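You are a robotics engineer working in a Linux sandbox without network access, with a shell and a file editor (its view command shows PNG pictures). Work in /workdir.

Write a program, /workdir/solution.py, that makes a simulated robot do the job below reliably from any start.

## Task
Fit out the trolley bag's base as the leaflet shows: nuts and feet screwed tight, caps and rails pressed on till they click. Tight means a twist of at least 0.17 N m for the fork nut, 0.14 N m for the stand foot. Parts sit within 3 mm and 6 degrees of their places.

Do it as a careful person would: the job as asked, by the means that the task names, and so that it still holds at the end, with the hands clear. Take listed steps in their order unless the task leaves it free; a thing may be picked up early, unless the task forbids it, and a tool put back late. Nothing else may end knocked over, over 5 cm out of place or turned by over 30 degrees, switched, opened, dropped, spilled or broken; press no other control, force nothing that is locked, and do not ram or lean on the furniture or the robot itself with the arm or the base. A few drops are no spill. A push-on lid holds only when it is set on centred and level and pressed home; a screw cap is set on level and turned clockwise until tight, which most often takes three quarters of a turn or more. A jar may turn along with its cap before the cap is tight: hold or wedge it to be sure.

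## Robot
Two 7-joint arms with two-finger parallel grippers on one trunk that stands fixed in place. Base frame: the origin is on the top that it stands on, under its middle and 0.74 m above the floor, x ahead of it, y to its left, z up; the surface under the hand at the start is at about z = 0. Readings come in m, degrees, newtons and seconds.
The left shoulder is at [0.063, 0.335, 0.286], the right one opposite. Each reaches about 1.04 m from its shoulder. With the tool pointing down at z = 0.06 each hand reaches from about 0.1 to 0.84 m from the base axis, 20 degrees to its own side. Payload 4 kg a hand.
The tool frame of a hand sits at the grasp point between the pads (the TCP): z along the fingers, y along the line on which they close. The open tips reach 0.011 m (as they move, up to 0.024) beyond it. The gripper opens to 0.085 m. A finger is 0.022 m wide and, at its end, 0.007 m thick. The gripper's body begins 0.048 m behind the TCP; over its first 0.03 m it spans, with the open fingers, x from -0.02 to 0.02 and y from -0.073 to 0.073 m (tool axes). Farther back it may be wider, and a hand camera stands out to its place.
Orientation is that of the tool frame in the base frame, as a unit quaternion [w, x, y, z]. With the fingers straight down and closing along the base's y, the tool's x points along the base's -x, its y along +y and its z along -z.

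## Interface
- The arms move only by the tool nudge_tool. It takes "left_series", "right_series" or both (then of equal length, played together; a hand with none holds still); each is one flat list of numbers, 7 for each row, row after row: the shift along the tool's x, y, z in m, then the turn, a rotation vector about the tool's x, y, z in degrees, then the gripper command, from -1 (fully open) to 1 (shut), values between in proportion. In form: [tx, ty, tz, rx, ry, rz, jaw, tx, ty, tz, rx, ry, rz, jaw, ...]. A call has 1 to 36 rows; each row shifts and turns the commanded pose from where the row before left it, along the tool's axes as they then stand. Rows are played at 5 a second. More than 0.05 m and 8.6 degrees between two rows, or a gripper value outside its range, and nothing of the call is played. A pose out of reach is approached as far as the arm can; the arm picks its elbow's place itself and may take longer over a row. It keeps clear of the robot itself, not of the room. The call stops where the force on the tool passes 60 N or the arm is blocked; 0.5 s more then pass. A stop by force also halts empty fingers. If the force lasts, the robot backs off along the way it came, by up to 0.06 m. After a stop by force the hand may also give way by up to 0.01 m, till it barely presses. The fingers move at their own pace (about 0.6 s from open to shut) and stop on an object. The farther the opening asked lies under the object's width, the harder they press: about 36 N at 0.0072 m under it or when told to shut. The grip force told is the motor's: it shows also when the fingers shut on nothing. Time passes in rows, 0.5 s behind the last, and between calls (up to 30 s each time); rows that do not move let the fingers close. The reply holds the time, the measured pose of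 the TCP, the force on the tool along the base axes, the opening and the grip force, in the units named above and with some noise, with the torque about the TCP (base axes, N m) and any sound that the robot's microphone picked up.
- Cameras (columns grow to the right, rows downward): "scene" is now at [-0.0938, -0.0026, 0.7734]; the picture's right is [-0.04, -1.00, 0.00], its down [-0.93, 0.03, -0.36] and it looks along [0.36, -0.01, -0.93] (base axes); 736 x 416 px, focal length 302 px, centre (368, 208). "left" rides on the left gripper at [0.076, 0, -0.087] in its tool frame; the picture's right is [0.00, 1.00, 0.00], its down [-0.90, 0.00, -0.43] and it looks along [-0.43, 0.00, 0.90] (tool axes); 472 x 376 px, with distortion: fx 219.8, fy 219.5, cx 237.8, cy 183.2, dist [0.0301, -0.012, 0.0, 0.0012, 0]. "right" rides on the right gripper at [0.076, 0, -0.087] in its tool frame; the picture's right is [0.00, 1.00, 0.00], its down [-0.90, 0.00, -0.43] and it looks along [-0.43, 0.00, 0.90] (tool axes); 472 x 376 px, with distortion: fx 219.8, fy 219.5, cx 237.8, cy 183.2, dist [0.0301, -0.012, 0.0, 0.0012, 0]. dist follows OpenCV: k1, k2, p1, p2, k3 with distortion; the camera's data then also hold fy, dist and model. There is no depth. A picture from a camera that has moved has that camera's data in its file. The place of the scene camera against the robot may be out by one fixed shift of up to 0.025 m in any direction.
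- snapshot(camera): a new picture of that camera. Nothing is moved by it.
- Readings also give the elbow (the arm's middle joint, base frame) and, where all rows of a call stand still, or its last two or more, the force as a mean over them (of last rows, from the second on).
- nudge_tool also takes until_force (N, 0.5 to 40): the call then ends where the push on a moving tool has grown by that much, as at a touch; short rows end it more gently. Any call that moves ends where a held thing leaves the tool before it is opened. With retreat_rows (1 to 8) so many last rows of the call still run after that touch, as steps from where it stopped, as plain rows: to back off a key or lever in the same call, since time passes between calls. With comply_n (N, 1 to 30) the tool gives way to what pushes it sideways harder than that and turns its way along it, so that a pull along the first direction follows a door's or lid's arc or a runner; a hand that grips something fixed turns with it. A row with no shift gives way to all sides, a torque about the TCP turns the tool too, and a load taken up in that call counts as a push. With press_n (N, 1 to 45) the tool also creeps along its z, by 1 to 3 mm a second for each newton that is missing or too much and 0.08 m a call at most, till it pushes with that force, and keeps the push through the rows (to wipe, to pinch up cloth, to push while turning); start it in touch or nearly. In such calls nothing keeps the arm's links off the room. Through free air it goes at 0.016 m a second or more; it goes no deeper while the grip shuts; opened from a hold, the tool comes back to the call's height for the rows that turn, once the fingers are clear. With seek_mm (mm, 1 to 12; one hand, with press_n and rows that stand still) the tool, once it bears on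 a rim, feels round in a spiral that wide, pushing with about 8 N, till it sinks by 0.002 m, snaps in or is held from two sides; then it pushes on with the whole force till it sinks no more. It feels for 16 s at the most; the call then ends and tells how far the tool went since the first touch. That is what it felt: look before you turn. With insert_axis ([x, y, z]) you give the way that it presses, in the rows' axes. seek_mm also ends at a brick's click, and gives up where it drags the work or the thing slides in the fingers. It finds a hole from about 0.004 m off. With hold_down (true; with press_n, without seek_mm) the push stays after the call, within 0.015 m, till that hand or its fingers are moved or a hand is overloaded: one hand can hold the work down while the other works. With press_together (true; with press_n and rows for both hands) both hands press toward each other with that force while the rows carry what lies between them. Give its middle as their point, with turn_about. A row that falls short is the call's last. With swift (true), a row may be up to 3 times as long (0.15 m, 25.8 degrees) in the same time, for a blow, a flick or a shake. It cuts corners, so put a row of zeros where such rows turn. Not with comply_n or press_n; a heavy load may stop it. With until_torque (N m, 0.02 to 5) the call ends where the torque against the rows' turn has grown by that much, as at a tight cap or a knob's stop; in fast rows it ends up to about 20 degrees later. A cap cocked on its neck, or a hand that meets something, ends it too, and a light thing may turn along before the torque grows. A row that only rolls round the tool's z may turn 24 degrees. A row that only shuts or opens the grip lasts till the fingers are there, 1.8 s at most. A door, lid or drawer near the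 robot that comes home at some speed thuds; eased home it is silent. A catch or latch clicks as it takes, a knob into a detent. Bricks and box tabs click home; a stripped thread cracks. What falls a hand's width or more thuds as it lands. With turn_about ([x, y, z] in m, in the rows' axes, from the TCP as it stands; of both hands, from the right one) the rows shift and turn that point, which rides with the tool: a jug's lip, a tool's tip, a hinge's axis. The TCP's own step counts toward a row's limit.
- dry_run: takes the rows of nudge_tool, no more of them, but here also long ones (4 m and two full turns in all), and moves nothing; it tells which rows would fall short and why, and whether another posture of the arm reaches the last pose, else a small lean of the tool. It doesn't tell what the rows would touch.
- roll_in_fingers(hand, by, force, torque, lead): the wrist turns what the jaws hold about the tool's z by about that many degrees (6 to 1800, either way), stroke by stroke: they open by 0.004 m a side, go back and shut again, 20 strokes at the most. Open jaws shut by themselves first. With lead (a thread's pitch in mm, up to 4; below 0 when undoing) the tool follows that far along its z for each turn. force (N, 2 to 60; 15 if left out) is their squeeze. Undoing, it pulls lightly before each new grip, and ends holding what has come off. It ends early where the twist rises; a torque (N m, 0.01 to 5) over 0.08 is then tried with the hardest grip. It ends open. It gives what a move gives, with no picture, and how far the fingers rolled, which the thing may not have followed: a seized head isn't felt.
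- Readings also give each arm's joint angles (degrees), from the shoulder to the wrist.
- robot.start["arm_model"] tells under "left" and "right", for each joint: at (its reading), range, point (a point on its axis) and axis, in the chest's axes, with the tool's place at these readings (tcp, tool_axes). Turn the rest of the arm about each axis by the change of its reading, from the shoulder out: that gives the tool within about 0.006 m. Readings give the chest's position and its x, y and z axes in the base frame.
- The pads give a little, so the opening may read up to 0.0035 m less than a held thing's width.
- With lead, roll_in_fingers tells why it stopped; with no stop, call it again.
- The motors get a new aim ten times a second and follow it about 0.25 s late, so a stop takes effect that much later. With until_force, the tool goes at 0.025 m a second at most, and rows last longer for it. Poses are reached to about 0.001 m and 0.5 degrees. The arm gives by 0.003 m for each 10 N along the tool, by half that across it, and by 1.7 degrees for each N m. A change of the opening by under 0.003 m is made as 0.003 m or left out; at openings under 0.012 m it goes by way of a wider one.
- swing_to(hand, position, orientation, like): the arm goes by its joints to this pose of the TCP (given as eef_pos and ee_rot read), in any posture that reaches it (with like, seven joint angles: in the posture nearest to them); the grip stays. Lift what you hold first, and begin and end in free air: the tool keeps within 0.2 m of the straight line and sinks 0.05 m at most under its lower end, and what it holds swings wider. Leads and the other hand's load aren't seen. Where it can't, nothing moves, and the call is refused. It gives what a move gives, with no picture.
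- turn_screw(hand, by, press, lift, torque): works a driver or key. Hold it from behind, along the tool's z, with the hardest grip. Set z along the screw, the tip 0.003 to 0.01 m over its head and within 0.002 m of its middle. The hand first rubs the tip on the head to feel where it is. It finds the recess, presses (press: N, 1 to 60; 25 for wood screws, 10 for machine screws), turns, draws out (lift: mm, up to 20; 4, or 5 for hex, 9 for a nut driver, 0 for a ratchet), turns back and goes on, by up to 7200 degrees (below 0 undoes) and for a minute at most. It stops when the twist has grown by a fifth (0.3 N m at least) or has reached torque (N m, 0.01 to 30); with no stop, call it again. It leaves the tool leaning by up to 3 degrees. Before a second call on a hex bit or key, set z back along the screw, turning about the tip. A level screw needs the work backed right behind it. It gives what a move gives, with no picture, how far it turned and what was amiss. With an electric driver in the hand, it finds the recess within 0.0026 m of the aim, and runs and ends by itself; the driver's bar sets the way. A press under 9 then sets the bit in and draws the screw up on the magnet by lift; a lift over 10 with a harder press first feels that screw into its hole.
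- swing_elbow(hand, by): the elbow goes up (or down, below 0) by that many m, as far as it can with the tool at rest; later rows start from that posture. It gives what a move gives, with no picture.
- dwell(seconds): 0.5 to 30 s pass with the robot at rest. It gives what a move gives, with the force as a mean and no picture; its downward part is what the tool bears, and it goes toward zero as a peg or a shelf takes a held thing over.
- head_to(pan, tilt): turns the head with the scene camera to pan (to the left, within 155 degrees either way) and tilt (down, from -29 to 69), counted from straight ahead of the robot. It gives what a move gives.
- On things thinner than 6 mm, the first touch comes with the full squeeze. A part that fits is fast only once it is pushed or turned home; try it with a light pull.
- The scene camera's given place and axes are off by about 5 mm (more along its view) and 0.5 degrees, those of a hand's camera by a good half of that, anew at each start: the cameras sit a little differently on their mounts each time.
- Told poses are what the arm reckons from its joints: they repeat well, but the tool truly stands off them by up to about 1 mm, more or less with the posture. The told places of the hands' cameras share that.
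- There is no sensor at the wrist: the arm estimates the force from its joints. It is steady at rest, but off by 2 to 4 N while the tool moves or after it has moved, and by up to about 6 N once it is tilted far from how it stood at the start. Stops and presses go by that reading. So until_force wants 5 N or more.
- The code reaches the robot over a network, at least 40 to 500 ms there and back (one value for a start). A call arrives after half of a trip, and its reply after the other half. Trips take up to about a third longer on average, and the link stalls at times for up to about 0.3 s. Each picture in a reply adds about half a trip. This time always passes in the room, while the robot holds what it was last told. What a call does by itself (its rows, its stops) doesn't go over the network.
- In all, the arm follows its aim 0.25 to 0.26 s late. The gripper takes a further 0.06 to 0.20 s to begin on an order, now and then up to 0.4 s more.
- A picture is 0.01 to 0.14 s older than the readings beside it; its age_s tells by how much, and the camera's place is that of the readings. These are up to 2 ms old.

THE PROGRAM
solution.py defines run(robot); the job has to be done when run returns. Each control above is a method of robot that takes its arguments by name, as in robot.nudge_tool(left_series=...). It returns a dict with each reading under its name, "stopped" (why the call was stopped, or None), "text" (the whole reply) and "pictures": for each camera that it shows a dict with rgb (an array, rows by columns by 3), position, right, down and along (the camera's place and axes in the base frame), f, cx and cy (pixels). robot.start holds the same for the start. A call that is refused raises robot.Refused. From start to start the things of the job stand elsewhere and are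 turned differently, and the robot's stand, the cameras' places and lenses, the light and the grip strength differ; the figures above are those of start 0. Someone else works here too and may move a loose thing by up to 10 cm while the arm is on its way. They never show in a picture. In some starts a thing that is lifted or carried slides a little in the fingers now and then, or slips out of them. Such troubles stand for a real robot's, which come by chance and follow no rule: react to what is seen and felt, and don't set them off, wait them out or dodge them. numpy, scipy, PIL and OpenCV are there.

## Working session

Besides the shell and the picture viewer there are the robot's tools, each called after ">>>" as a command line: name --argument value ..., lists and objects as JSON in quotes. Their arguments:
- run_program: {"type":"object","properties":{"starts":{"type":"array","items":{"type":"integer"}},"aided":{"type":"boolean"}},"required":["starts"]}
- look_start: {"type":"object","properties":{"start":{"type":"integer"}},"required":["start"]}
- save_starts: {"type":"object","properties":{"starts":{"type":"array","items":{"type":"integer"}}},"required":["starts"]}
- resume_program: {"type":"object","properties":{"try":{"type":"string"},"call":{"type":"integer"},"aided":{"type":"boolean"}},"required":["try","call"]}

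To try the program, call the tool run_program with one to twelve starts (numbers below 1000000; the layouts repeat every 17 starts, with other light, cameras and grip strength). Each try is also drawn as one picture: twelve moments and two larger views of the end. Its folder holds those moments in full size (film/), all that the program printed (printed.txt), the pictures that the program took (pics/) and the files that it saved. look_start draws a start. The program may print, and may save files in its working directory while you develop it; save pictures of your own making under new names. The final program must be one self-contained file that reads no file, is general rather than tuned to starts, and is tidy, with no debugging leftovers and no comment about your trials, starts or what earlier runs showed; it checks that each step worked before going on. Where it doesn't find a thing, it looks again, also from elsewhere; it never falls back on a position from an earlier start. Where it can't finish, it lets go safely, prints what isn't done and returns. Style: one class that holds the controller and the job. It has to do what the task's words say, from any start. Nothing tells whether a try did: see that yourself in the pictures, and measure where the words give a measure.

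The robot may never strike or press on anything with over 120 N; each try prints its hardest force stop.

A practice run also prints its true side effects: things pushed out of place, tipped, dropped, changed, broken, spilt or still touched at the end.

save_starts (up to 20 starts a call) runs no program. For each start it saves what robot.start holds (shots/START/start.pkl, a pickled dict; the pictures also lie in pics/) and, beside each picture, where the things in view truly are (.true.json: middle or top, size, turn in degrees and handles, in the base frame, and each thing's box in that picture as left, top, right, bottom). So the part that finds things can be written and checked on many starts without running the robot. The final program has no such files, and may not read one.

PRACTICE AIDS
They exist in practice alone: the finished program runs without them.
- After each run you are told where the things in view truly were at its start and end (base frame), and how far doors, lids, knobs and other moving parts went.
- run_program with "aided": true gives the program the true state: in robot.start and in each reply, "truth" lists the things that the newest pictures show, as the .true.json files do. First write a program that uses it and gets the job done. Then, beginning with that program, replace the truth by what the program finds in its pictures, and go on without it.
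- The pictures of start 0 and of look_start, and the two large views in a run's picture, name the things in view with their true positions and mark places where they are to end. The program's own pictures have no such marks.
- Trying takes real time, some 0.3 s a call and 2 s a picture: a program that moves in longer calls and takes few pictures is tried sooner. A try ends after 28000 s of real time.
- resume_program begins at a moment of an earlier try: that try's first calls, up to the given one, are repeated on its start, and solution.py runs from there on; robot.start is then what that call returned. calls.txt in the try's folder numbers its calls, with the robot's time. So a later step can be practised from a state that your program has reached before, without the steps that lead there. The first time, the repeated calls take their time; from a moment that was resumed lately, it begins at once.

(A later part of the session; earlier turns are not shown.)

```bash
cd /workdir; cat src/f_find.py; cat src/h_see.py
```

```text
# ---------------------------------------------------------------- telling parts from the bench

SURFACES = np.array([(81, 109, 95), (180, 151, 112), (203, 66, 83)], np.float32)  # mat, wood, pan
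COARSE = 4  # pixels to a cell of the coarse masks
WALL = 0.5  # how much a shiny wall counts


def ramp(value, low, high):
    return np.clip((value - low) / (high - low), 0, 1)


def widened(mask, pixels):
    return cv2.dilate(mask.astype(np.uint8), cv2.getStructuringElement(cv2.MORPH_ELLIPSE, (2 * pixels + 1,) * 2)) > 0


def redness(view):
    red, green, blue = view.image.transpose(2, 0, 1)
    return ((red > 1.8 * green) & (blue > 0.85 * green)).astype(np.float32)


def spot_pan(view):
    """The pose of the red patch that has the pan's size, or None."""
    _, labels, stats, _ = cv2.connectedComponentsWithStats(redness(view).astype(np.uint8))
    for label in np.flatnonzero(stats[1:, cv2.CC_STAT_AREA] > 1000) + 1:
        points = on_level(view, np.argwhere(labels == label)[:, ::-1], PAN_TOP)[:, :2]
        centre, sides, angle = cv2.minAreaRect(points.astype(np.float32))
        if np.abs(np.sort(sides) - (PAN.high - PAN.low)[:2]).sum() < 0.05:
            return shift(*centre, PAN_TOP) @ turn(Z, (angle + 90 * (sides[0] > sides[1]) + 90) % 180 - 90)
    return None


def has_moved(pan, view):
    """Whether the view shows the pan's red beside where the pan is thought to be."""
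    pixels = np.argwhere((redness(view) * (view.blind == 0))[::COARSE, ::COARSE])[:, ::-1] * COARSE
    if not len(pixels):
        return False
    gaps = np.min([clearance(PAN, carry(inverse(pan), on_level(view, pixels, height)))
                   for height in np.linspace(BOARD_TOP, PAN_TOP, 8)], axis=0)
    return ((gaps > 0.005) & (gaps < 0.11)).sum() * (COARSE * pixel_size(view, pan[:3, 3])) ** 2 > 500 * MM ** 2


def levelled(pan):
    return shift(*pan[:2, 3], PAN_TOP) @ turn(Z, heading(pan[:3, 0]))


def draw(canvas, shape, pixels, chosen=None):
    """Fills the shape's pieces, given the pixels of all its corners; or only what the chosen corners span."""
    ends = np.cumsum([len(piece) for piece in shape.pieces[:-1]], dtype=int)
    for index in np.split(np.arange(len(pixels)), ends) if chosen is None else [chosen]:
        cv2.fillConvexPoly(canvas, cv2.convexHull((pixels[index] * 16).round().astype(np.int32)), 1, cv2.LINE_8, 4)
    return canvas


def silhouette(view, shape, pose):
    canvas, corners = np.zeros(view.image.shape[:2], np.uint8), carry(pose, shape.corners)
    if ((corners - view.pose[:3, 3]) @ view.pose[:3, 2]).max() > 0.02:
        draw(canvas, shape, project(view, corners))
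    return canvas > 0


def imprint(size, kind, pixels, heights):
    """How plainly the part shows in each pixel: a shiny part's walls mirror the bench, so only its top is sure to."""
    canvas = draw(np.zeros(size, np.float32), kind.shape, pixels)
    if kind.colours != "shiny":
        return canvas
    return draw(canvas * WALL, kind.shape, pixels, heights > heights.max() - 0.3 * np.ptp(heights))


def read_colours(view, pan, room):
    """Marks where the view is blocked, and how much each pixel differs from the bare bench."""
    height, width = view.image.shape[:2]
    grid = np.mgrid[:height // COARSE, :width // COARSE][::-1].reshape(2, -1).T * COARSE + (COARSE - 1) / 2
    eye, rays = view.pose[:3, 3], unit(rays_through(view, grid))

    def hit(shape, pose=pan):
        return first_hit(shape, carry(inverse(pose), eye), rays @ pose[:3, :3])

    def picture(mask):
        return cv2.resize(mask.reshape(height // COARSE, -1).astype(np.float32), (width, height)) > 0.3

    ground = carry(inverse(room), on_level(view, grid, 0))[:, :2]
    blocked = ((ground < WORK_AREA.min(0)[:2]) | (ground > WORK_AREA.max(0)[:2])).any(1)
    for solid in ((BACKDROP, room), *view.solids):
        blocked |= np.isfinite(hit(*solid))
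    for start, end, radius in view.links:
        balls = np.linspace(start, end, 2 + int(np.linalg.norm(end - start) / 0.025)) - eye
        blocked |= ((balls ** 2).sum(1) - np.maximum(rays @ balls.T, 0) ** 2 < (radius - 0.007) ** 2).any(1)
    view.blind = widened(picture(blocked), 3).astype(np.uint8)
    on_pan, on_holders = hit(PAN), hit(HOLDERS)
    view.busy = (widened(picture((on_holders < on_pan) | np.isfinite(hit(LETTERING))), 2)
                 | widened(silhouette(view, STUDS, pan), 3))
    surface = np.where(on_pan < on_holders, 2, np.isfinite(np.minimum(hit(BOARD), on_pan)).astype(int))
    smooth = cv2.GaussianBlur(view.image, (0, 0), 0.7)
    shown = ~blocked if (~blocked).sum() > 50 else np.ones(len(grid), bool)
    smooth /= np.median(sample(smooth, grid[shown]) / SURFACES[surface[shown]], axis=0).clip(0.2).astype(np.float32)
    near = [widened(picture(surface == k), 5) for k in range(3)]
    difference = np.full((height, width), 9, np.float32)
    palette = [(SURFACES[0], near[0], 0.4), (SURFACES[1], near[1], 0.5)]
    palette += [(SURFACES[2] + sheen, near[2], 0.25) for sheen in (-20, 0, 25)]
    palette += [(SURFACES[2] + share * (SURFACES[k] - SURFACES[2]), near[2] & near[k], 0.4)
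                for k in (0, 1) for share in (0.25, 0.5, 0.75)]
    for colour, where, shade in palette:
        light = np.clip(smooth[where] @ colour / (colour @ colour), shade, 1.4)[:, None]
        off = np.linalg.norm(smooth[where] / light - colour, axis=1) / np.linalg.norm(colour)
        difference[where] = np.minimum(difference[where], off)
    view.matter, view.tone = ramp(difference, 0.045, 0.105).astype(np.float32), smooth
    view.likeness = {kind.colours: likeness(view, kind.colours) for kind in KINDS}


def likeness(view, colours):
    """For each pixel, from -1 to 1, whether it may show a part of these colours."""
    red, green, blue = view.tone.transpose(2, 0, 1)
    yellow = ramp(1 - blue / (green + 8), 0.4, 0.55) * ramp(green / (red + 8), 0.5, 0.65)
    bright = (red + green + blue) / 3
    fitting = {"yellow": yellow,
               "shiny": (1 - yellow) * ramp(bright, 25, 75),
               "grey": (1 - yellow) * ramp(bright, 5, 45) * ramp(bright, 220, 160),
               "dark": (1 - yellow) * ramp(bright, 150, 80)}[colours]
    bare = 0.35 if colours == "shiny" else 1
    return (view.matter * (1.5 * fitting - 0.5) - bare * (1 - view.matter)).astype(np.float32)


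def weigh(view, others):
    """Prepares the view's evidence for parts beyond those that are known."""
    taken = np.zeros(view.blind.shape, bool)
    for shape, pose in others:
        taken |= silhouette(view, shape, pose)
    view.trust = (np.where(view.busy, 0.3, 1) * (view.blind == 0) * ~widened(taken, 2)).astype(np.float32)
    view.evidence = {colours: like * view.trust for colours, like in view.likeness.items()}


def ground_under(pan, points, inset=0.0):
    """The height of the pan, the board or the mat under each point."""
    local = carry(inverse(pan), points)
    inside = [np.minimum(local - shape.low, shape.high - local)[:, :2].min(1) > inset for shape in (PAN, BOARD)]
    return np.select(inside, (PAN_TOP, BOARD_TOP), 0)


def settled(kind, rest, pose, pan):
    """The pose let down on the bench on that rest.

    It tips over the board's edge where its middle lies beyond that; near the balance it stays as it was.
    """
    middle, down = carry(pose, kind.skin.mean(0)), pose[:3, :3] @ rest
    pose = pose_of(middle) @ aligning(down, -Z) @ pose_of(-middle) @ pose
    x, y = carry(inverse(pan), middle)[:2]
    edges = [(x - BOARD.high[0], Y), (BOARD.low[0] - x, -Y), (y - BOARD.high[1], -X), (BOARD.low[1] - y, X)]
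    hinge, best = pan[:3, :3] @ max(edges, key=lambda edge: edge[0])[1], None
    points = carry(pose, kind.skin)
    inset = 3 * MM * (ground_under(pan, points, 3 * MM).max() == 0)
    across = np.ptp(ground_under(pan, points[points[:, 2] < points[:, 2].min() + 1.5 * MM], inset)) > 0
    sway = kind.shape.radius / 4 if angle_between(down, -Z) > 3 else min(0, 0.025 - kind.shape.radius) / 2
    middle = middle + np.cross(hinge, Z) * sway
    for angle in range(0, 56 if across else 1, 2):
        tipped = pose_of(middle) @ turn(hinge, angle) @ pose_of(-middle) @ pose
        points = carry(tipped, kind.skin)
        lift = (ground_under(pan, points, inset) - points[:, 2]).max()
        if best and lift > best[0] + 0.2 * MM:
            break
        if not best or lift < best[0] - 0.02 * MM:
            best = lift, moved(tipped, Z * lift)
    return best[1]


def straddles(pan, points, margin=0.0):
    """Whether the points lie over an edge of the board or the pan, or that near to one."""
    return np.ptp(ground_under(pan, np.vstack([points + margin * way for way in (X, -X, Y, -Y)]))) > 0


def stances(kind, rest):
    """The part on this rest at all headings, its middle over the origin."""
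    base = aligning(rest, -Z)
    base[:3, 3] = -carry(base, kind.shape.middle)
    base[2, 3] -= carry(base, kind.shape.corners)[:, 2].min()
    poses = [turn(Z, yaw) @ base for yaw in range(0, 360, 15)]
    half = any(apart(poses[0] @ twin, poses[12])[1] < 5 for twin in kind.twins)
    return poses[:1] if kind.round and abs(rest[2]) == 1 else poses[:12] if half else poses


def screen(views, place, kinds, reach):
    """Slides each stance's shadow over the views' evidence near the place; yields the best scores and poses."""
    cell = 2 * MM
    half, moves = 60, round(reach / cell)
    steps = np.arange(-half - moves, half + moves + 1) * cell
    plane = place + np.stack(np.meshgrid(steps, steps, 0), -1).reshape(-1, 3)
    flattened = []
    for view in views:
        pixels = project(view, plane).reshape(len(steps), -1, 2)
        inside = in_frame(view, pixels, 0)
        flattened.append({colours: sample(evidence, pixels) * inside for colours, evidence in view.evidence.items()})
    for kind in kinds:
        distinct = 40 if kind.shape.radius < 0.02 else 130
        for rest in kind.rests:
            tried = []
            for stance in stances(kind, rest):
                corners, total = carry(stance, kind.shape.corners), 0
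                for view, flat in zip(views, flattened):
                    eye = view.pose[:3, 3] - place
                    shadow = (eye + (corners - eye) * (eye[2] / np.maximum(eye[2] - corners[:, 2:], 0.01)))[:, :2]
                    shadow = np.clip(shadow / cell + half, 0, 2 * half)
                    (left, top), (right, bottom) = shadow.min(0).astype(int), shadow.max(0).astype(int) + 1
                    template = imprint((bottom - top, right - left), kind, shadow - (left, top), corners[:, 2])
                    total += cv2.matchTemplate(flat[kind.colours][top:bottom + 2 * moves, left:right + 2 * moves],
                                               template, cv2.TM_CCORR)
                _, score, _, (x, y) = cv2.minMaxLoc(total)
                tried.append((score, moved(stance, place + np.array([x - moves, y - moves, 0]) * cell)))
            while tried:
                score, pose = max(tried, key=lambda entry: entry[0])
                yield score, kind, rest, pose
                tried = [entry for entry in tried if apart(entry[1], pose)[1] > distinct]


def pixel_size(view, point):
    return np.linalg.norm(point - view.pose[:3, 3]) / view.focal[0]


def scored(fit, kind, views):
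    """Adds how well the fitted part explains the views."""
    fit.kind, fit.area, fit.cover, corners = kind, 1e-9, 0, carry(fit.pose, kind.shape.corners)
    for view in views:
        plain = imprint(view.trust.shape, kind, project(view, corners), corners[:, 2])
        evidence = view.evidence[kind.colours]
        fit.area += (plain * view.trust).sum()
        fit.cover += (evidence * np.where(evidence > 0, plain > 0, plain))[plain > 0].sum()
    fit.score = fit.cover * (0.7 + 0.5 * fit.share) + 12 * (fit.agreed - 0.4 * fit.length)
    return fit


def plausible(fit):
    least = 0.05 if fit.kind.colours == "shiny" else 0.15
    return fit.cover > max(least, 0.85 - fit.share) * fit.area and fit.share > 0.35 and fit.score > 60


def stands_out(fit, view):
    """Whether the fitted part's colours differ from those around it, as a patch of glare's don't."""
    inside = silhouette(view, fit.kind.shape, fit.pose)
    core = ~widened(~inside, 1) & (view.trust > 0)
    around = widened(inside, 5) & ~widened(inside, 2) & (view.trust > 0)
    if min(core.sum(), around.sum()) < 5:
        return True
    return np.abs(np.log((view.tone[core] + 10) / np.median(view.tone[around] + 10, axis=0))).max(1).mean() > 0.16


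def examine(kind, pose, views, pan, others, rest=None, spreads=(10, 10, 1, 0.7, 0.7, 15), slack=0.008, rounds=2):
    """Fits a part near the pose; given a rest, it lies on the bench with that side down."""
    middle = carry(pose, kind.shape.middle)
    reach = np.clip(slack / min(pixel_size(view, middle) for view in views), 3, 14)
    for _ in range(rounds):
        if rest is not None:
            pose = settled(kind, rest, pose, pan)
        fit = refine(kind.shape, pose, views, (reach, max(2, reach / 2)), (pose, stiffness(spreads)), others)
        pose, reach = fit.pose, max(2, reach / 3)
    fit.rest, fit.cradle = rest, None
    return scored(fit, kind, views)


def examine_cradle(kind, cradle, views, pan, others):
    """Fits a part that lies in this cradle, which gives it its height and its heading."""
    fit = examine(kind, pan @ cradle, views, pan, others, spreads=(3, 3, 0.01, 0.01, 0.01, 0.05), slack=0.005)
    fit.cradle = cradle
    return fit


def middle_of(part):
    return carry(part.pose, part.kind.shape.middle)


def turned_over(kind, pose, angle):
    """The pose with the part turned about its x, keeping about the same room."""
    middle = kind.skin.mean(0)
    return pose @ pose_of(middle) @ turn(X, angle) @ pose_of(-middle)


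def same_lie(a, b):
    """Whether two fits show the same kind of part lying in the same way."""
    return (a.kind is b.kind and np.linalg.norm(middle_of(a) - middle_of(b)) < 3 * MM
            and np.einsum("ij,kij->k", a.pose[:3, :3], (b.pose @ b.kind.twins)[:, :3, :3]).max() > 2.9)


def best_first(fits):
    return sorted(fits, key=lambda fit: -fit.score)


def resting_fits(views, place, pan, others, kinds, reach, former):
    """The fits of parts that may lie near the place on one of their rests, the former one among them."""
    ranked, rough = sorted(screen(views, place, kinds, reach), key=lambda entry: -entry[0]), []
    if former and former.rest is not None and former.kind in kinds:
        rough.append(examine(former.kind, former.pose, views, pan, others, former.rest, slack=0.005, rounds=1))
    for score, kind, rest, pose in ranked[:30]:
        if score > 0.55 * ranked[0][0] > 0:
            tips = (0, 5) if kind.shape.radius > 0.03 and straddles(pan, carry(pose, kind.skin)) else (0,)
            rough += [examine(kind, pose @ turn(np.cross(rest, X + Y + Z), tip), views, pan, others, rest,
                              slack=kind.shape.radius / 6 + 0.002, rounds=1) for tip in tips]
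    rough = best_first(rough)
    distinct = [fit for rank, fit in enumerate(rough) if not any(same_lie(fit, better) for better in rough[:rank])]
< truncated lines 296-459 >
... self.shoot("scene")
            pose, view.matter = spot_pan(view), redness(view)
            if pose is not None:
                belief = pose, stiffness((10, 10, 0.2, 0.05, 0.05, 3))
                return levelled(refine(PAN, pose, [view], (6, 3, 2), belief).pose)
        raise Stuck("the pan is not in sight")

    def lose_pan(self):
        """Breaks off the step and finds the pan anew. If it has moved, so have the parts on its board."""
        self.pan_losses += 1
        pan = self.find_pan()
        distance, angle = apart(pan, self.pan)
        if distance > 0.005 or angle > 2:
            self.pan, self.parts = pan, []
            self.unseen[:] = 1
        raise Stuck("the pan isn't where it was")

    def calibrate(self, hand):
        """Finds the pan and how the hand's camera sits, from views all round; returns the pan's pose and the views."""
        side, facing = SIDES[hand], heading(self.pan[:3, 3] - self.arms[hand].shoulder)
        close = [self.look_at([hand], self.pan[:3, 3], 0.24, [
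            (abs(more) / 15 + abs(steeper) / 10, facing + side * yaw + more, pitch + steeper)
            for more in range(-45, 46, 15) for steeper in (0, -10, 10)])
            for yaw, pitch in ((-60, 0), (-150, 15), (-240, -10))]
        wide = [self.look_at([hand], carry(self.pan, (x, side * y, -0.027)), 0.33, [
            (abs(pitch - 10) / 15, yaw, pitch) for yaw in range(0, 360, 30) for pitch in (-20, -5, 10, 25)])
            for x, y in ((0.1, 0.32), (-0.15, 0.2))]
        close, views = [view for view in close if view], [view for view in close + wide if view]
        if len(close) < 2:
            raise Stuck(f"the {hand} hand gets no view of the pan")
        belief, camera = (self.pan, stiffness((30, 30, 0.2, 0.05, 0.05, 5))), stiffness((2.5, 2.5, 5, 0.3, 0.3, 0.3))
        for view in views:
            view.matter = redness(view)
        fit = refine(PAN, self.pan, close, (30, 20, 12, 6), belief, camera=camera)
        for view in views:
            view.pose = view.told @ fit.mount
        fit = refine(PAN, fit.pose, views, (8, 4, 3, 2), belief, camera=camera)
        for view in views:
            view.matter = 1 - view.matter
        fit = refine(FITTED_PAN, fit.pose, views, (3, 2, 2), belief, camera=camera)
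        if fit.share < 0.4:
            raise Stuck(f"the {hand} hand's camera doesn't make out the pan")
        self.mounts[hand] = fit.mount
        return fit.pose, views

    def survey(self):
        """Finds the pan and the parts that lie in plain view."""
        self.pan = self.room = self.find_pan()
        scene, pans, views = self.look("scene"), [], []
        for hand in HANDS:
            pan, seen = self.calibrate(hand)
            self.pan, pans, views = levelled(pan), pans + [pan], views + seen
        self.pan = self.room = levelled(np.mean(pans, axis=0))
        fixed, camera = (self.pan, stiffness([0.01] * 6)), stiffness((15, 15, 15, 0.5, 0.5, 0.5))
        scene.matter = redness(scene)
        refine(PAN, self.pan, [scene], (16, 8, 4, 2), fixed, camera=camera)
        scene.matter = None
        bench = make_shape(PAN.pieces + BOARD.pieces, spacing=5)
        self.mounts["scene"] = refine(bench, self.pan, [scene], (4, 2, 2), fixed, camera=camera).mount
        for view in (*views, scene):
            read_colours(view, self.pan, self.room)
        self.study([*views, scene])

    def sight_pan(self, slot, views):
        """The pan's pose as these views of a slot show it."""
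        near = tuple(other for other in self.slots
                     if other.done and other is not slot and apart(other.pose, slot.pose)[0] < 0.1)
        others = [(part.kind.shape, part.pose) for part in self.parts] + [
            (other.kind.shape, self.pan @ other.pose) for other in self.slots if other.filled and other not in near]
        red = [Bag(**{**vars(view), "matter": redness(view)}) for view in views]
        belief = self.pan, stiffness((3, 3, 0.6, 0.1, 0.1, 1))
        fits = [refine(assembly(near), self.pan, red, reaches, belief, others)
                for reaches in ((3, 2, 2), (12, 6, 3, 2))]
        fit = max(fits, key=lambda fit: fit.share - apart(fit.pose, self.pan)[0] / 0.1)
        self.log("  pan share", fit.share, fit.length)  #D
        if fit.share < 0.35:
            self.lose_pan()
        self.pan = levelled(fit.pose)
        if slot.kind in (WHEEL, PIN, AXLE_CAP):
            belief = fit.pose, stiffness((0.5, 0.5, 0.3, 0.05, 0.05, 0.2))
            plain = [Bag(**{**vars(view), "matter": None}) for view in views]
            fit = refine(assembly(tuple(slot.hosts), False), fit.pose, plain, (3, 2), belief, others)
        return fit.pose

    def standoff(self, slot, pan, views):
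        """How far the views show the slot's part to stand out of its seat; None if it isn't there."""
        seat, way = pan @ slot.pose, pan[:3, :3] @ slot.way
        others = [(other.kind.shape, pan @ other.pose) for other in self.slots if other.filled and other is not slot]
        hold, plain = stiffness((0.6, 0.6, 0.6, 1, 1, 1)), [Bag(**{**vars(view), "matter": None}) for view in views]
        fits = [refine(slot.kind.shape, start, plain, (2, 2), (start, hold), others)
                for start in (moved(seat, -way * out) for out in np.arange(0, 15, 2) * MM)]
        self.log("  standoff", np.array([fit.share for fit in fits]), fits[0].length)  #D
        best = max(fits, key=lambda fit: fit.share + 0.15 * (fit is fits[0]))
        return (seat[:3, 3] - best.pose[:3, 3]) @ way if best.share > 0.3 else None

    def fit_held(self, view, guess, slides=(0, 3, -3, 6), tips=(0, 4, -4, 9, -9), grounded=False):
        """How the part lies between the fingers, sought from the guess after slides (mm) and tips (degrees).

        One picture doesn't tell its depth: a part on the ground is sought sideways, and a carried one downwards.
        """
        kind, best = self.held.kind, None
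        riding = [Bag(**{**vars(view), "pose": inverse(view.tool) @ view.pose, "blind": None, "matter": None})]
        fingers = [(hand_model(round(self.width(self.held.hand) / MM)).shape, np.eye(4))]
        axes = aligning(Z, unit(-view.tool[2, :3] * (1, 0, 1) + 1e-6 * Z)) @ turn(Y, 90 * grounded)
        hold, pivot = stiffness((0.08, 0.1, 0.5, 0.1, 0.4, 0.1), axes), carry(guess, kind.shape.middle) * Z
        for slid, tipped in itertools.product(slides, tips):
            start = pose_of(pivot + axes[:3, 2] * slid * MM) @ turn(Y, tipped) @ pose_of(-pivot) @ guess
            fit = refine(kind.shape, start, riding, (3, 2, 2), (start, hold), fingers, swell=0.5)
            distance, angle = apart(fit.pose, guess)
            fit.merit = fit.share - min(0.2, 0.018 * (distance / MM + angle))
            best = max(best or fit, fit, key=lambda fit: fit.merit)
            if best.merit > 0.75:
                break
        return best

    def sight_held(self, view, grounded=False, flips=()):
        """Finds anew how the part lies between the fingers; returns whether it is made out at all.

        If it doesn't show plainly where it was, it may have slid far, or be another way up.
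        """
        held = self.held
        fits = [self.fit_held(view, held.in_hand, grounded=grounded)]
        if fits[0].share < 0.45 and not grounded:
            fits.append(self.fit_held(view, held.in_hand, range(0, 33, 4), range(-35, 36, 7)))
        if fits[0].share < 0.72:
            fits += [self.fit_held(view, turned_over(held.kind, held.in_hand, angle)) for angle in flips]
        self.log("  held share", np.array([(fit.share, fit.merit) for fit in fits]).ravel(), fits[0].length)  #D
        best = max(fits, key=lambda fit: fit.merit)
        plain = best.share > (0.4 if best is fits[0] else 0.45 if fits[0].share < 0.3 else 0.55)
        if plain:
            held.in_hand = best.pose
        return plain or fits[0].share > 0.27

    # ------------------------------------------------------------ finding the parts

    def lacking(self, kind):
        """How many parts of the kind are neither known to lie somewhere nor mounted."""
        return (kind.count - sum(part.kind is kind for part in self.parts)
                - sum(slot.kind is kind and slot.filled for slot in self.slots))

    def showing(self, views, points, but=None):
        """The finest views that show most of the points, weighed for what lies there, and what may hide it."""
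        middle, things = points.mean(0), self.things(but)
        others = [(PAN, self.pan)] + [(shape, pose) for shape, pose in things
                                      if np.linalg.norm(carry(pose, shape.middle) - middle) < 0.15]
        views = sorted((view for view in views if visible(view, points, others).mean() > 0.55),
                       key=lambda view: pixel_size(view, middle))[:3]
        views = [view for view in views if pixel_size(view, middle) < 2.2 * pixel_size(views[0], middle)]
        for view in views:
            weigh(view, things)
        return views, others

    def recognise(self, views, place, reach, kinds=KINDS, former=None):
        """Adds and returns the part that lies near the place, if any. Its z may be known to have been laid one way."""
        laid = former.laid if former else 0 * Z
        views, others = self.showing(views, place + 0.01 * np.array([0 * X, X, -X, Y, -Y]))
        kinds = [kind for kind in kinds if any(slot.kind is kind and not slot.filled for slot in self.slots)]
        fits = identify(views, place, self.pan, others, kinds, reach, former) if views and kinds else []
        part = max(fits, default=None, key=lambda fit: fit.score * (1 if self.lacking(fit.kind) > 0 else 0.85)
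                   * (0.7 if fit.kind in LOOKALIKES and fit.pose[:3, 2] @ laid < -0.6 else 1))
        if part and plausible(part) and any(stands_out(part, view) for view in views):
            part.grain, part.visited, part.laid = pixel_size(views[0], place), False, laid
            self.parts.append(part)
            return part
        return None

    def recheck(self, part, views, closely):
        """Sees whether the part still lies as known, and learns more of it from views of a finer grain."""
        middle = middle_of(part)
        shown, others = self.showing(views, carry(part.pose, part.kind.skin[::3]), part)
        if not shown:
            return
        grain = pixel_size(shown[0], middle)
        if part.cradle is None:
            fit = examine(part.kind, part.pose, shown, self.pan, others, part.rest, slack=0.005)
        else:
            fit = examine_cradle(part.kind, part.cradle, shown, self.pan, others)
        if not closely or grain > 0.7 * part.grain:
            if plausible(fit) and fit.share > min(0.55, part.share - 0.15) and grain < 1.2 * part.grain:
                vars(part).update(vars(fit))
                return
            if grain >= 1.2 * part.grain and fit.cover > 0:
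                return
        self.parts.remove(part)
        found = self.recognise(views, middle, 0.016, former=part)
        poorer = found and found.share < min(0.55, part.share - 0.1) and found.score < 1.15 * fit.score
        if poorer and part.grain < np.inf:
            self.parts[-1] = part

    def study(self, views, closely=False):
        """Brings what is known of the loose parts up to date."""
        if has_moved(self.pan, views[-1]):
            self.lose_pan()
        for part in list(self.parts):
            self.recheck(part, views, closely)
        for kind, pose in CRADLES:
            place = carry(self.pan @ pose, kind.shape.middle)
            if self.lacking(kind) > 0 and all(np.linalg.norm(middle_of(part) - place) > 0.02 for part in self.parts):
                self.recognise(views, place, 0.004, [kind])
        tried = []
        for view in views:
            while True:
                weigh(view, self.things())
                places = [place for place in blobs(view, self.pan)
                          if all(np.linalg.norm(place - old) > 0.015 for old in tried)]
                if not places:
                    break
                tried.append(places[0])
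                self.recognise(views, places[0], 0.036)
        cells = self.cells()
        for view in views:
            seen = visible(view, cells, [(PAN, self.pan)] + self.things())
            grains = np.linalg.norm(cells - view.pose[:3, 3], axis=1) / view.focal[0]
            missed = ramp(grains, 0.8 * MM, 4.5 * MM).clip(0.05)
            self.unseen *= np.where(seen, missed, 1).reshape(self.unseen.shape)

    def cells(self):
        cells = carry(self.room, CELLS.reshape(-1, 3))
        return np.c_[cells[:, :2], ground_under(self.pan, cells) + 0.01]

    def suspect(self, place):
        """Notes that a part may now lie anywhere, most likely near the place."""
        distance = np.linalg.norm((self.cells() - place)[:, :2], axis=1).reshape(self.unseen.shape)
        self.unseen += 0.2 + 3 / (1 + (distance / 0.1) ** 2)

    def forget(self, parts):
        """Forgets the parts, so that they are sought anew."""
        for part in parts:
            self.parts.remove(part)
            self.suspect(part.pose[:3, 3])

    def look_again(self, hand, place):
        """Forgets the parts round the place, which the hand may have moved or missed, and looks what lies there."""
        self.forget([part for part in self.parts if np.linalg.norm(middle_of(part) - place) < 0.06])
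        self.lift(hand)
        self.grip(hand, OPEN)
        self.study([self.look(hand)])

    def search(self, kind, least):
        """Looks at doubtful parts and unseen places, at least so often, till all the parts of the kind are known."""
        remote = np.linalg.norm(np.maximum(np.abs(CELLS - (-0.03, 0, 0)) - (0.24, 0.46, 0), 0), axis=2)
        likely = np.clip(1 - remote / 0.2, 0.1, 1)
        for turn_number in range(14):
            if self.lacking(kind) <= 0 and turn_number >= least:
                return
            if turn_number % 5 == 0:
                self.study([self.look("scene")])
                continue
            cells = self.cells()
            chances = cv2.GaussianBlur(self.unseen * likely, (0, 0), 2).ravel()
            leads = [(chances.max(), cells[chances.argmax()], None)]
            leads += [(2 if self.lacking(part.kind) < 0 else 0.1 * (part.grain > MM), middle_of(part), part)
                      for part in self.parts if not part.visited]
            _, place, part = max(leads, key=lambda lead: lead[0])
            if part:
                part.visited = True
            else:
                self.unseen *= np.where(np.linalg.norm(cells - place, axis=1) < 0.06, 0.4, 1).reshape(self.unseen.shape)
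            view = self.look_at(HANDS, place, 0.2 if part else 0.26, [
                (abs(pitch) / 12, yaw, pitch) for yaw in range(0, 360, 30) for pitch in (-35, -15, 0, 20)])
            if view:
                self.study([view], closely=True)
```

```bash
cd /workdir; grep -n -A9 "def leave" src_026/j_fit.py src_020/*.py | head -40; grep -n -B1 -A12 "def aligning" src/*.py; grep -n -A14 "^NUT" src/e_kit.py; grep -n -A22 "def grasps_of\|def make_kind\|def righting" src/e_kit.py
```

```text
src_026/j_fit.py:90:    def leave(self, rest, opening):
src_026/j_fit.py-91-        """Lets go of the held part where it is."""
src_026/j_fit.py-92-        held = self.held
src_026/j_fit.py-93-        pose = settled(held.kind, rest, self.tool(held.hand) @ held.in_hand, self.pan)
src_026/j_fit.py-94-        self.parts.append(Bag(kind=held.kind, pose=pose, rest=rest, cradle=None, share=1, grain=np.inf, visited=False,
src_026/j_fit.py-95-                              laid=pose[:3, 2]))
src_026/j_fit.py-96-        self.suspect(pose[:3, 3])
src_026/j_fit.py-97-        self.let_go(held.hand, opening)
src_026/j_fit.py-98-
src_026/j_fit.py-99-    # ------------------------------------------------------------ fitting
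--
src_020/j_fit.py:58:    def leave(self, rest, opening):
src_020/j_fit.py-59-        """Lets go of the held part where it is."""
src_020/j_fit.py-60-        held = self.held
src_020/j_fit.py-61-        pose = settled(held.kind, rest, self.tool(held.hand) @ held.in_hand, self.pan)
src_020/j_fit.py-62-        self.parts.append(Bag(kind=held.kind, pose=pose, rest=rest, cradle=None, share=1, grain=np.inf, visited=False))
src_020/j_fit.py-63-        self.suspect(pose[:3, 3])
src_020/j_fit.py-64-        self.let_go(held.hand, opening)
src_020/j_fit.py-65-
src_020/j_fit.py-66-    # ------------------------------------------------------------ fitting
src_020/j_fit.py-67-
src/a_head.py-100-
src/a_head.py:101:def aligning(a, b):
src/a_head.py-102-    """The least turn that takes direction a to direction b."""
src/a_head.py-103-    axis = np.cross(a, b)
src/a_head.py-104-    if np.linalg.norm(axis) < 1e-9:
src/a_head.py-105-        axis = np.cross(a, X if abs(unit(a)[0]) < 0.9 else Y)
src/a_head.py-106-    return turn(axis, angle_between(a, b))
src/a_head.py-107-
src/a_head.py-108-
src/a_head.py-109-def pointing_down(yaw=0.0, pitch=0.0):
src/a_head.py-110-    return turn(Z, yaw) @ turn(Y, 180 + pitch)
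src/a_head.py-111-
src/a_head.py-112-
src/a_head.py-113-def lean_of(tools):
39:NUT = make_kind(
40-    "fork nut", "shiny", round_=True,
41-    pieces=[lathe([(12.5, -4), (12.5, 8)]), lathe([(7.5, -8), (7.5, -4)])],
42-    rings=[ring((0, 0, side * 8), side * Z, 2.8) for side in (1, -1)],
43-    rests=[-Z, X, Z, (0.75, 0, -0.66)],
44-    pinches=[(0, Y, (0, 0, 2), 25, (6, 3, 0)), (3, Y, (0, 0, -4), 25, (3,)), (3, Y, (0, 0, 8), 25, (3,)),
45-             (5, Z, (0, 0, 0), 16, (4, 0, -3))])
46-WHEEL = make_kind(
47-    "wheel", "dark", round_=True, twins=[turn(X, 180)],
48-    pieces=[lathe([(23, -10.5), (27, -7.2), (28, 0), (27, 7.2), (23, 10.5)], sides=40)],
49-    rings=[ring((0, 0, side * 10.5), side * Z, radius) for side in (1, -1) for radius in (4.2, 19.2)],
50-    rests=[X, -Z],
51-    pinches=[(0, Z, (0, 0, 0), 21, (-15,)), (1, Y, (0, 0, 0), 56, (4,))])
52-PIN = make_kind(
53-    "axle pin", "shiny", round_=True,
3:def make_kind(name, colours, pieces, rings, rests, pinches, twins=(), round_=False, count=2, crease=50):
4-    """A kind of part. Rests are the directions in it that may point down; the first is that of its place.
5-
6-    A pinch is a cost, a closing direction, the point between the pads, the width there, and how far the tips may pass
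7-    that point, best first. Twins are turns that leave the part as it was; a round part also keeps under any spin.
8-    """
9-    grasps = []
10-    for cost, closing, point, width, depths in pinches:
11-        leans = [0] if round_ and closing[2] else np.arange(0, 360, 7.5)
12-        for (lesser, depth), lean in itertools.product(enumerate(depths), leans):
13-            along = turn(closing, lean)[:3, :3] @ (-X if closing[2] else -Z)
14-            rolls_out = round_ and not closing[2] and depth < 2 and abs(along[2]) < 0.4
15-            for side in (1,) if round_ else (1, -1):
16-                axes = np.c_[np.cross(side * closing, along), side * closing, along]
17-                pose = pose_of(np.array(point) * MM + along * (depth * MM - tip_reach(width * MM)), axes)
18-                grasps.append(Bag(pose=pose, width=width * MM, cost=cost + 0.6 * lesser + 8 * rolls_out))
19-    spins = [turn(Z, angle) for angle in (range(0, 360, 15) if round_ else (0,))]
20-    return Bag(name=name, colours=colours, shape=make_shape(pieces, rings, crease=crease), skin=skin(pieces, 4),
21-               rests=unit(rests), grasps=grasps, round=round_, count=count,
22-               twins=np.array([twin @ spin for twin in (np.eye(4), *twins) for spin in spins]))
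23-
24-
25-def on_both_sides(*pieces, axis=1):
```

```bash
cd /workdir; cat src/e_kit.py
```

```text
# ---------------------------------------------------------------- the kit, in mm

def make_kind(name, colours, pieces, rings, rests, pinches, twins=(), round_=False, count=2, crease=50):
    """A kind of part. Rests are the directions in it that may point down; the first is that of its place.

    A pinch is a cost, a closing direction, the point between the pads, the width there, and how far the tips may pass
    that point, best first. Twins are turns that leave the part as it was; a round part also keeps under any spin.
    """
    grasps = []
    for cost, closing, point, width, depths in pinches:
        leans = [0] if round_ and closing[2] else np.arange(0, 360, 7.5)
        for (lesser, depth), lean in itertools.product(enumerate(depths), leans):
            along = turn(closing, lean)[:3, :3] @ (-X if closing[2] else -Z)
            rolls_out = round_ and not closing[2] and depth < 2 and abs(along[2]) < 0.4
            for side in (1,) if round_ else (1, -1):
                axes = np.c_[np.cross(side * closing, along), side * closing, along]
                pose = pose_of(np.array(point) * MM + along * (depth * MM - tip_reach(width * MM)), axes)
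                grasps.append(Bag(pose=pose, width=width * MM, cost=cost + 0.6 * lesser + 8 * rolls_out))
    spins = [turn(Z, angle) for angle in (range(0, 360, 15) if round_ else (0,))]
    return Bag(name=name, colours=colours, shape=make_shape(pieces, rings, crease=crease), skin=skin(pieces, 4),
               rests=unit(rests), grasps=grasps, round=round_, count=count,
               twins=np.array([twin @ spin for twin in (np.eye(4), *twins) for spin in spins]))


def on_both_sides(*pieces, axis=1):
    return [piece * np.where(np.arange(3) == axis, side, 1) for piece in pieces for side in (1, -1)]


FORK = make_kind(
    "wheel fork", "grey",
    pieces=[box(-47, 47, -19, 19, 0, 5), *on_both_sides(box(6, 40, 11.6, 19, 5, 47)),
            box(6, 9, -11.6, 11.6, 5, 9.3), box(37, 40, -11.6, 11.6, 5, 9.3)],
    rings=[ring((-33, 0, 5), Z, 3.6), ring((23, 0, 5), Z, 4.6), ring((-33, 0, 0), -Z, 3.6), ring((23, 0, 0), -Z, 4.6),
           *(ring((23, side * y, 35.6), side * facing * Y, 4.5)
             for y, facing in ((19, 1), (11.6, -1)) for side in (1, -1))],
    rests=[-Z, Y, -Y, Z, (0.99, 0, 0.15), (-0.62, 0, 0.78)],
    pinches=[(0, Y, (23, 0, 30), 38, (10, 2)), (1, X, (23, 15.3, 32), 34, (8, 2)), (1, X, (23, -15.3, 32), 34, (8, 2)),
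             (5, Z, (23, 0, 23.5), 47, (2,)), (6, Y, (0, 0, 2.5), 38, (8,))])
NUT = make_kind(
    "fork nut", "shiny", round_=True,
    pieces=[lathe([(12.5, -4), (12.5, 8)]), lathe([(7.5, -8), (7.5, -4)])],
    rings=[ring((0, 0, side * 8), side * Z, 2.8) for side in (1, -1)],
    rests=[-Z, X, Z, (0.75, 0, -0.66)],
    pinches=[(0, Y, (0, 0, 2), 25, (6, 3, 0)), (3, Y, (0, 0, -4), 25, (3,)), (3, Y, (0, 0, 8), 25, (3,)),
             (5, Z, (0, 0, 0), 16, (4, 0, -3))])
WHEEL = make_kind(
    "wheel", "dark", round_=True, twins=[turn(X, 180)],
    pieces=[lathe([(23, -10.5), (27, -7.2), (28, 0), (27, 7.2), (23, 10.5)], sides=40)],
    rings=[ring((0, 0, side * 10.5), side * Z, radius) for side in (1, -1) for radius in (4.2, 19.2)],
    rests=[X, -Z],
    pinches=[(0, Z, (0, 0, 0), 21, (-15,)), (1, Y, (0, 0, 0), 56, (4,))])
PIN = make_kind(
    "axle pin", "shiny", round_=True,
    pieces=[lathe([(7, -14), (7.8, -13), (7.8, 0)]), lathe([(3.95, 0), (3.95, 47.3), (2.4, 48.8)], sides=20)],
    rings=[],
    rests=[X, (0.996, 0, 0.09), -Z],
    pinches=[(0, Y, (0, 0, -13.5), 16, (5, 3)), (4, Y, (0, 0, 16), 8, (3,)), (5, Z, (0, 0, 17.4), 63, (3,))])
AXLE_CAP = make_kind(
    "axle cap", "yellow", round_=True,
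    pieces=[lathe([(9, 0), (8.8, 15.8)])],
    rings=[ring((0, 0, 0), -Z, 4.2), band(10.5, 8.9)],
    rests=[X, -Z, Z],
    pinches=[(0, Y, (0, 0, 14), 18, (2.7,)), (1, Y, (0, 0, 8), 18, (4, 0)), (5, Z, (0, 0, 8), 16, (4, 0, -3))])
FOOT = make_kind(
    "stand foot", "grey", round_=True,
    pieces=[lathe([(17, 0), (14, 62)])],
    rings=[ring((0, 0, 0), -Z, 3), band(56, 14.3)],
    rests=[-Z, (1, 0, 0.048), Z],
    pinches=[(0, Y, (0, 0, 40), 31, (12, 5)), (1, Y, (0, 0, 24), 32, (6,)), (5, Z, (0, 0, 31), 62, (6, 0))])
RAIL = make_kind(
    "skid rail", "dark", twins=[turn(Z, 180)], crease=30,
    pieces=[np.vstack([box(-46, 46, -9, 9, 0, 8.4), box(-35.8, 35.8, -8.6, 8.6, 17, 17)])],
    rings=[ring((side * 35, 0, 0), -Z, 3.2) for side in (1, -1)],
    rests=[-Z, Y, Z],
    pinches=[(0, Y, (0, 0, 8.5), 18, (5, 2, -1, -4)), (1, Y, (15, 0, 8.5), 18, (4,)), (2, Z, (0, 0, 8.5), 17, (-4,))])
HANDLE = make_kind(
    "grab handle", "dark", twins=[turn(Z, 180)], count=1,
    pieces=[box(-60, 60, -11, 11, 0, 5), rounded_box(33, 9.6, 2, [(1, 23.5), (0, 24.5), (0, 32), (1.6, 33.7)]),
            *on_both_sides(box(25, 33, -8.3, 8.3, 5, 23.5), axis=0)],
    rings=[ring((side * 48, 0, z), facing * Z, 3.6) for side in (1, -1) for z, facing in ((5, 1), (0, -1))],
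    rests=[-Z, (0, 1, 0.04), Z],
    pinches=[(0, Y, (0, 0, 28), 19.6, (10, 5)), (1, X, (0, 0, 24), 66, (6, 2)), (5, Z, (0, 0, 17), 34, (3,)),
             (6, Z, (20, 0, 17), 34, (3,)), (6, Y, (0, 0, 2.5), 22, (4,))])
HANDLE_CAP = make_kind(
    "handle cap", "shiny", round_=True,
    pieces=[lathe([(8.4, 0), (8.3, 13.9)])],
    rings=[ring((0, 0, 0), -Z, 3), band(9.7, 8.4)],
    rests=[-Z, X, Z],
    pinches=[(0, Y, (0, 0, 7), 17, (4.5, 2.5)), (1, Y, (0, 0, 9), 17, (1.5, 0)), (3, Y, (0, 0, 1), 17, (3,)),
             (3, Y, (0, 0, 13), 17, (3,)), (5, Z, (0, 0, 7), 14, (4, 0, -3))])
KINDS = (FORK, NUT, WHEEL, PIN, AXLE_CAP, FOOT, RAIL, HANDLE, HANDLE_CAP)
# Turns about a part's x after which it looks much the same.
LOOKALIKES = {NUT: (180,), FOOT: (180,), RAIL: (90, 180, 270)}

# The pan's frame lies in the middle of its top, with x towards the leaflet; the bench is given in that frame.
PAN_TOP, BOARD_TOP = 37 * MM, 8.8 * MM
PAN = make_shape([rounded_box(95, 140, 16, [(0, -28), (0, -3), (0.9, -0.9), (3, 0)])], spacing=5)
STUDS = make_shape([lathe([(3, 0), (3, height - 0.8), (2.2, height)], x, side * y, 16) for side in (1, -1)
                    for x, y, height in ((-66, 108, 11), (-66, 48, 14), (-2, 42, 7.3), (68, 42, 7.3), (6, 108, 21))])
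FITTED_PAN = make_shape(PAN.pieces + STUDS.pieces, spacing=3)
BOARD = make_shape([box(-116, 212, -380, 380, -37, -28.2)], spacing=10)
TABLE = make_shape([box(-900, 900, -1500, 1500, -300, -37)], spacing=1000)
HOLDERS = make_shape(on_both_sides(box(-106, -55, 100, 151, -28, -8), box(55, 106, 100, 151, -28, -8),
                                   box(-34, -12, 303, 317, -28, -18), box(24, 37, 269, 301, -28, -13),
                                   box(145, 151, 152, 178, -28, -22), box(179, 185, 152, 178, -28, -22),
                                   box(58, 66, 104, 112, 0, 5)), spacing=10)
LETTERING = make_shape([box(-35, -25, -28, 28, 0, 0.1), box(-112, -99, 273, 368, -28.2, -28.1)], spacing=100)
# Room that is left to the leaflet, the wall and whatever else stands round the work.
BACKDROP = make_shape([np.vstack([box(231, 500, -285, 285, -37, -37), box(383, 500, -285, 285, 245, 245)]),
                       box(410, 500, -1200, 1200, -37, 1000), box(208, 500, -1200, -408, -37, 75),
                       box(-130, 130, -1200, -640, -37, 30), box(100, 500, 700, 1200, -37, 150)], spacing=100)
WORK_AREA = box(-340, 400, -620, 620, 0, 0)
# How a part lies if it is in its cradle on the board.
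CRADLES = [(kind, shift(x * MM, side * y * MM, z * MM) @ turn(X, side * 90)) for side in (1, -1)
           for kind, x, y, z in ((WHEEL, 165, 165, 0), (PIN, 30.5, 305, -10.2), (AXLE_CAP, -23, 318, -11))]
# Flat places on the pan and the board: for setting a part down, and for touching a held one down.
SPARE_PLACES = MM * np.array([(x, 0, 0) for x in (33, -20, 62, 150)] + [
    (x, side * y, 0) for side in (1, -1)
    for x, y in ((180, 70), (-85, 215), (20, 215), (130, 250), (165, 350), (90, 350), (-70, 350))])
GAUGE_PLACES = MM * np.array([(33, y, 0) for y in (-35, 0, 35)] + [(-25, y, 0) for y in (-15, 15)])

# The leaflet's steps: the part, its place on the left, how far out along its way it is still free, how near it must
# come to have caught on, and the part that it goes on.
STEPS = ((FORK, (39, 108, 0), 24, 2.8, None),
         (NUT, (6, 108, 14), 18, 11, FORK),
         (WHEEL, (62, 108, 35), 43, 4, FORK),
         (PIN, (62, 127, 35), 53, 4, WHEEL),
         (AXLE_CAP, (62, 88.5, 35), 15, 4, PIN),
         (FOOT, (-66, 108, 0), 14, 7.5, None),
         (RAIL, (33, 42, 0), 10, 5.5, None),
         (HANDLE, (-66, 0, 0), 17, 3, None),
         (HANDLE_CAP, (-66, 48, 6), 11, 10, HANDLE))


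def make_slots():
    """The places of all parts in the leaflet's order. A slot is filled once its part is in it, and done once fast."""
    slots = []
    for kind, (x, y, z), free, caught, host in STEPS:
        for side in (1, -1)[:kind.count]:
            spin = turn(X, side * 90) if kind in (WHEEL, PIN, AXLE_CAP) else turn(Z, 90 * (kind is HANDLE))
            hosts = [slot for slot in slots if slot.kind is host and (slot.side == side or host.count == 1)]
            slots.append(Bag(kind=kind, side=side, pose=shift(x * MM, side * y * MM, z * MM) @ spin,
                             way={PIN: -side * Y, AXLE_CAP: side * Y}.get(kind, -Z), free=free * MM, caught=caught * MM,
                             hosts=hosts + (hosts[0].hosts if hosts else []),
                             filled=False, done=False, tries=0, idle_runs=0))
    return slots


@functools.lru_cache(4)
def assembly(slots, pan=True):
    """The parts in these slots as one shape, with or without the pan."""
    pieces = [carry(slot.pose, piece) for slot in slots for piece in slot.kind.shape.pieces]
    return make_shape(FITTED_PAN.pieces + pieces, spacing=3) if pan else make_shape(pieces)
```

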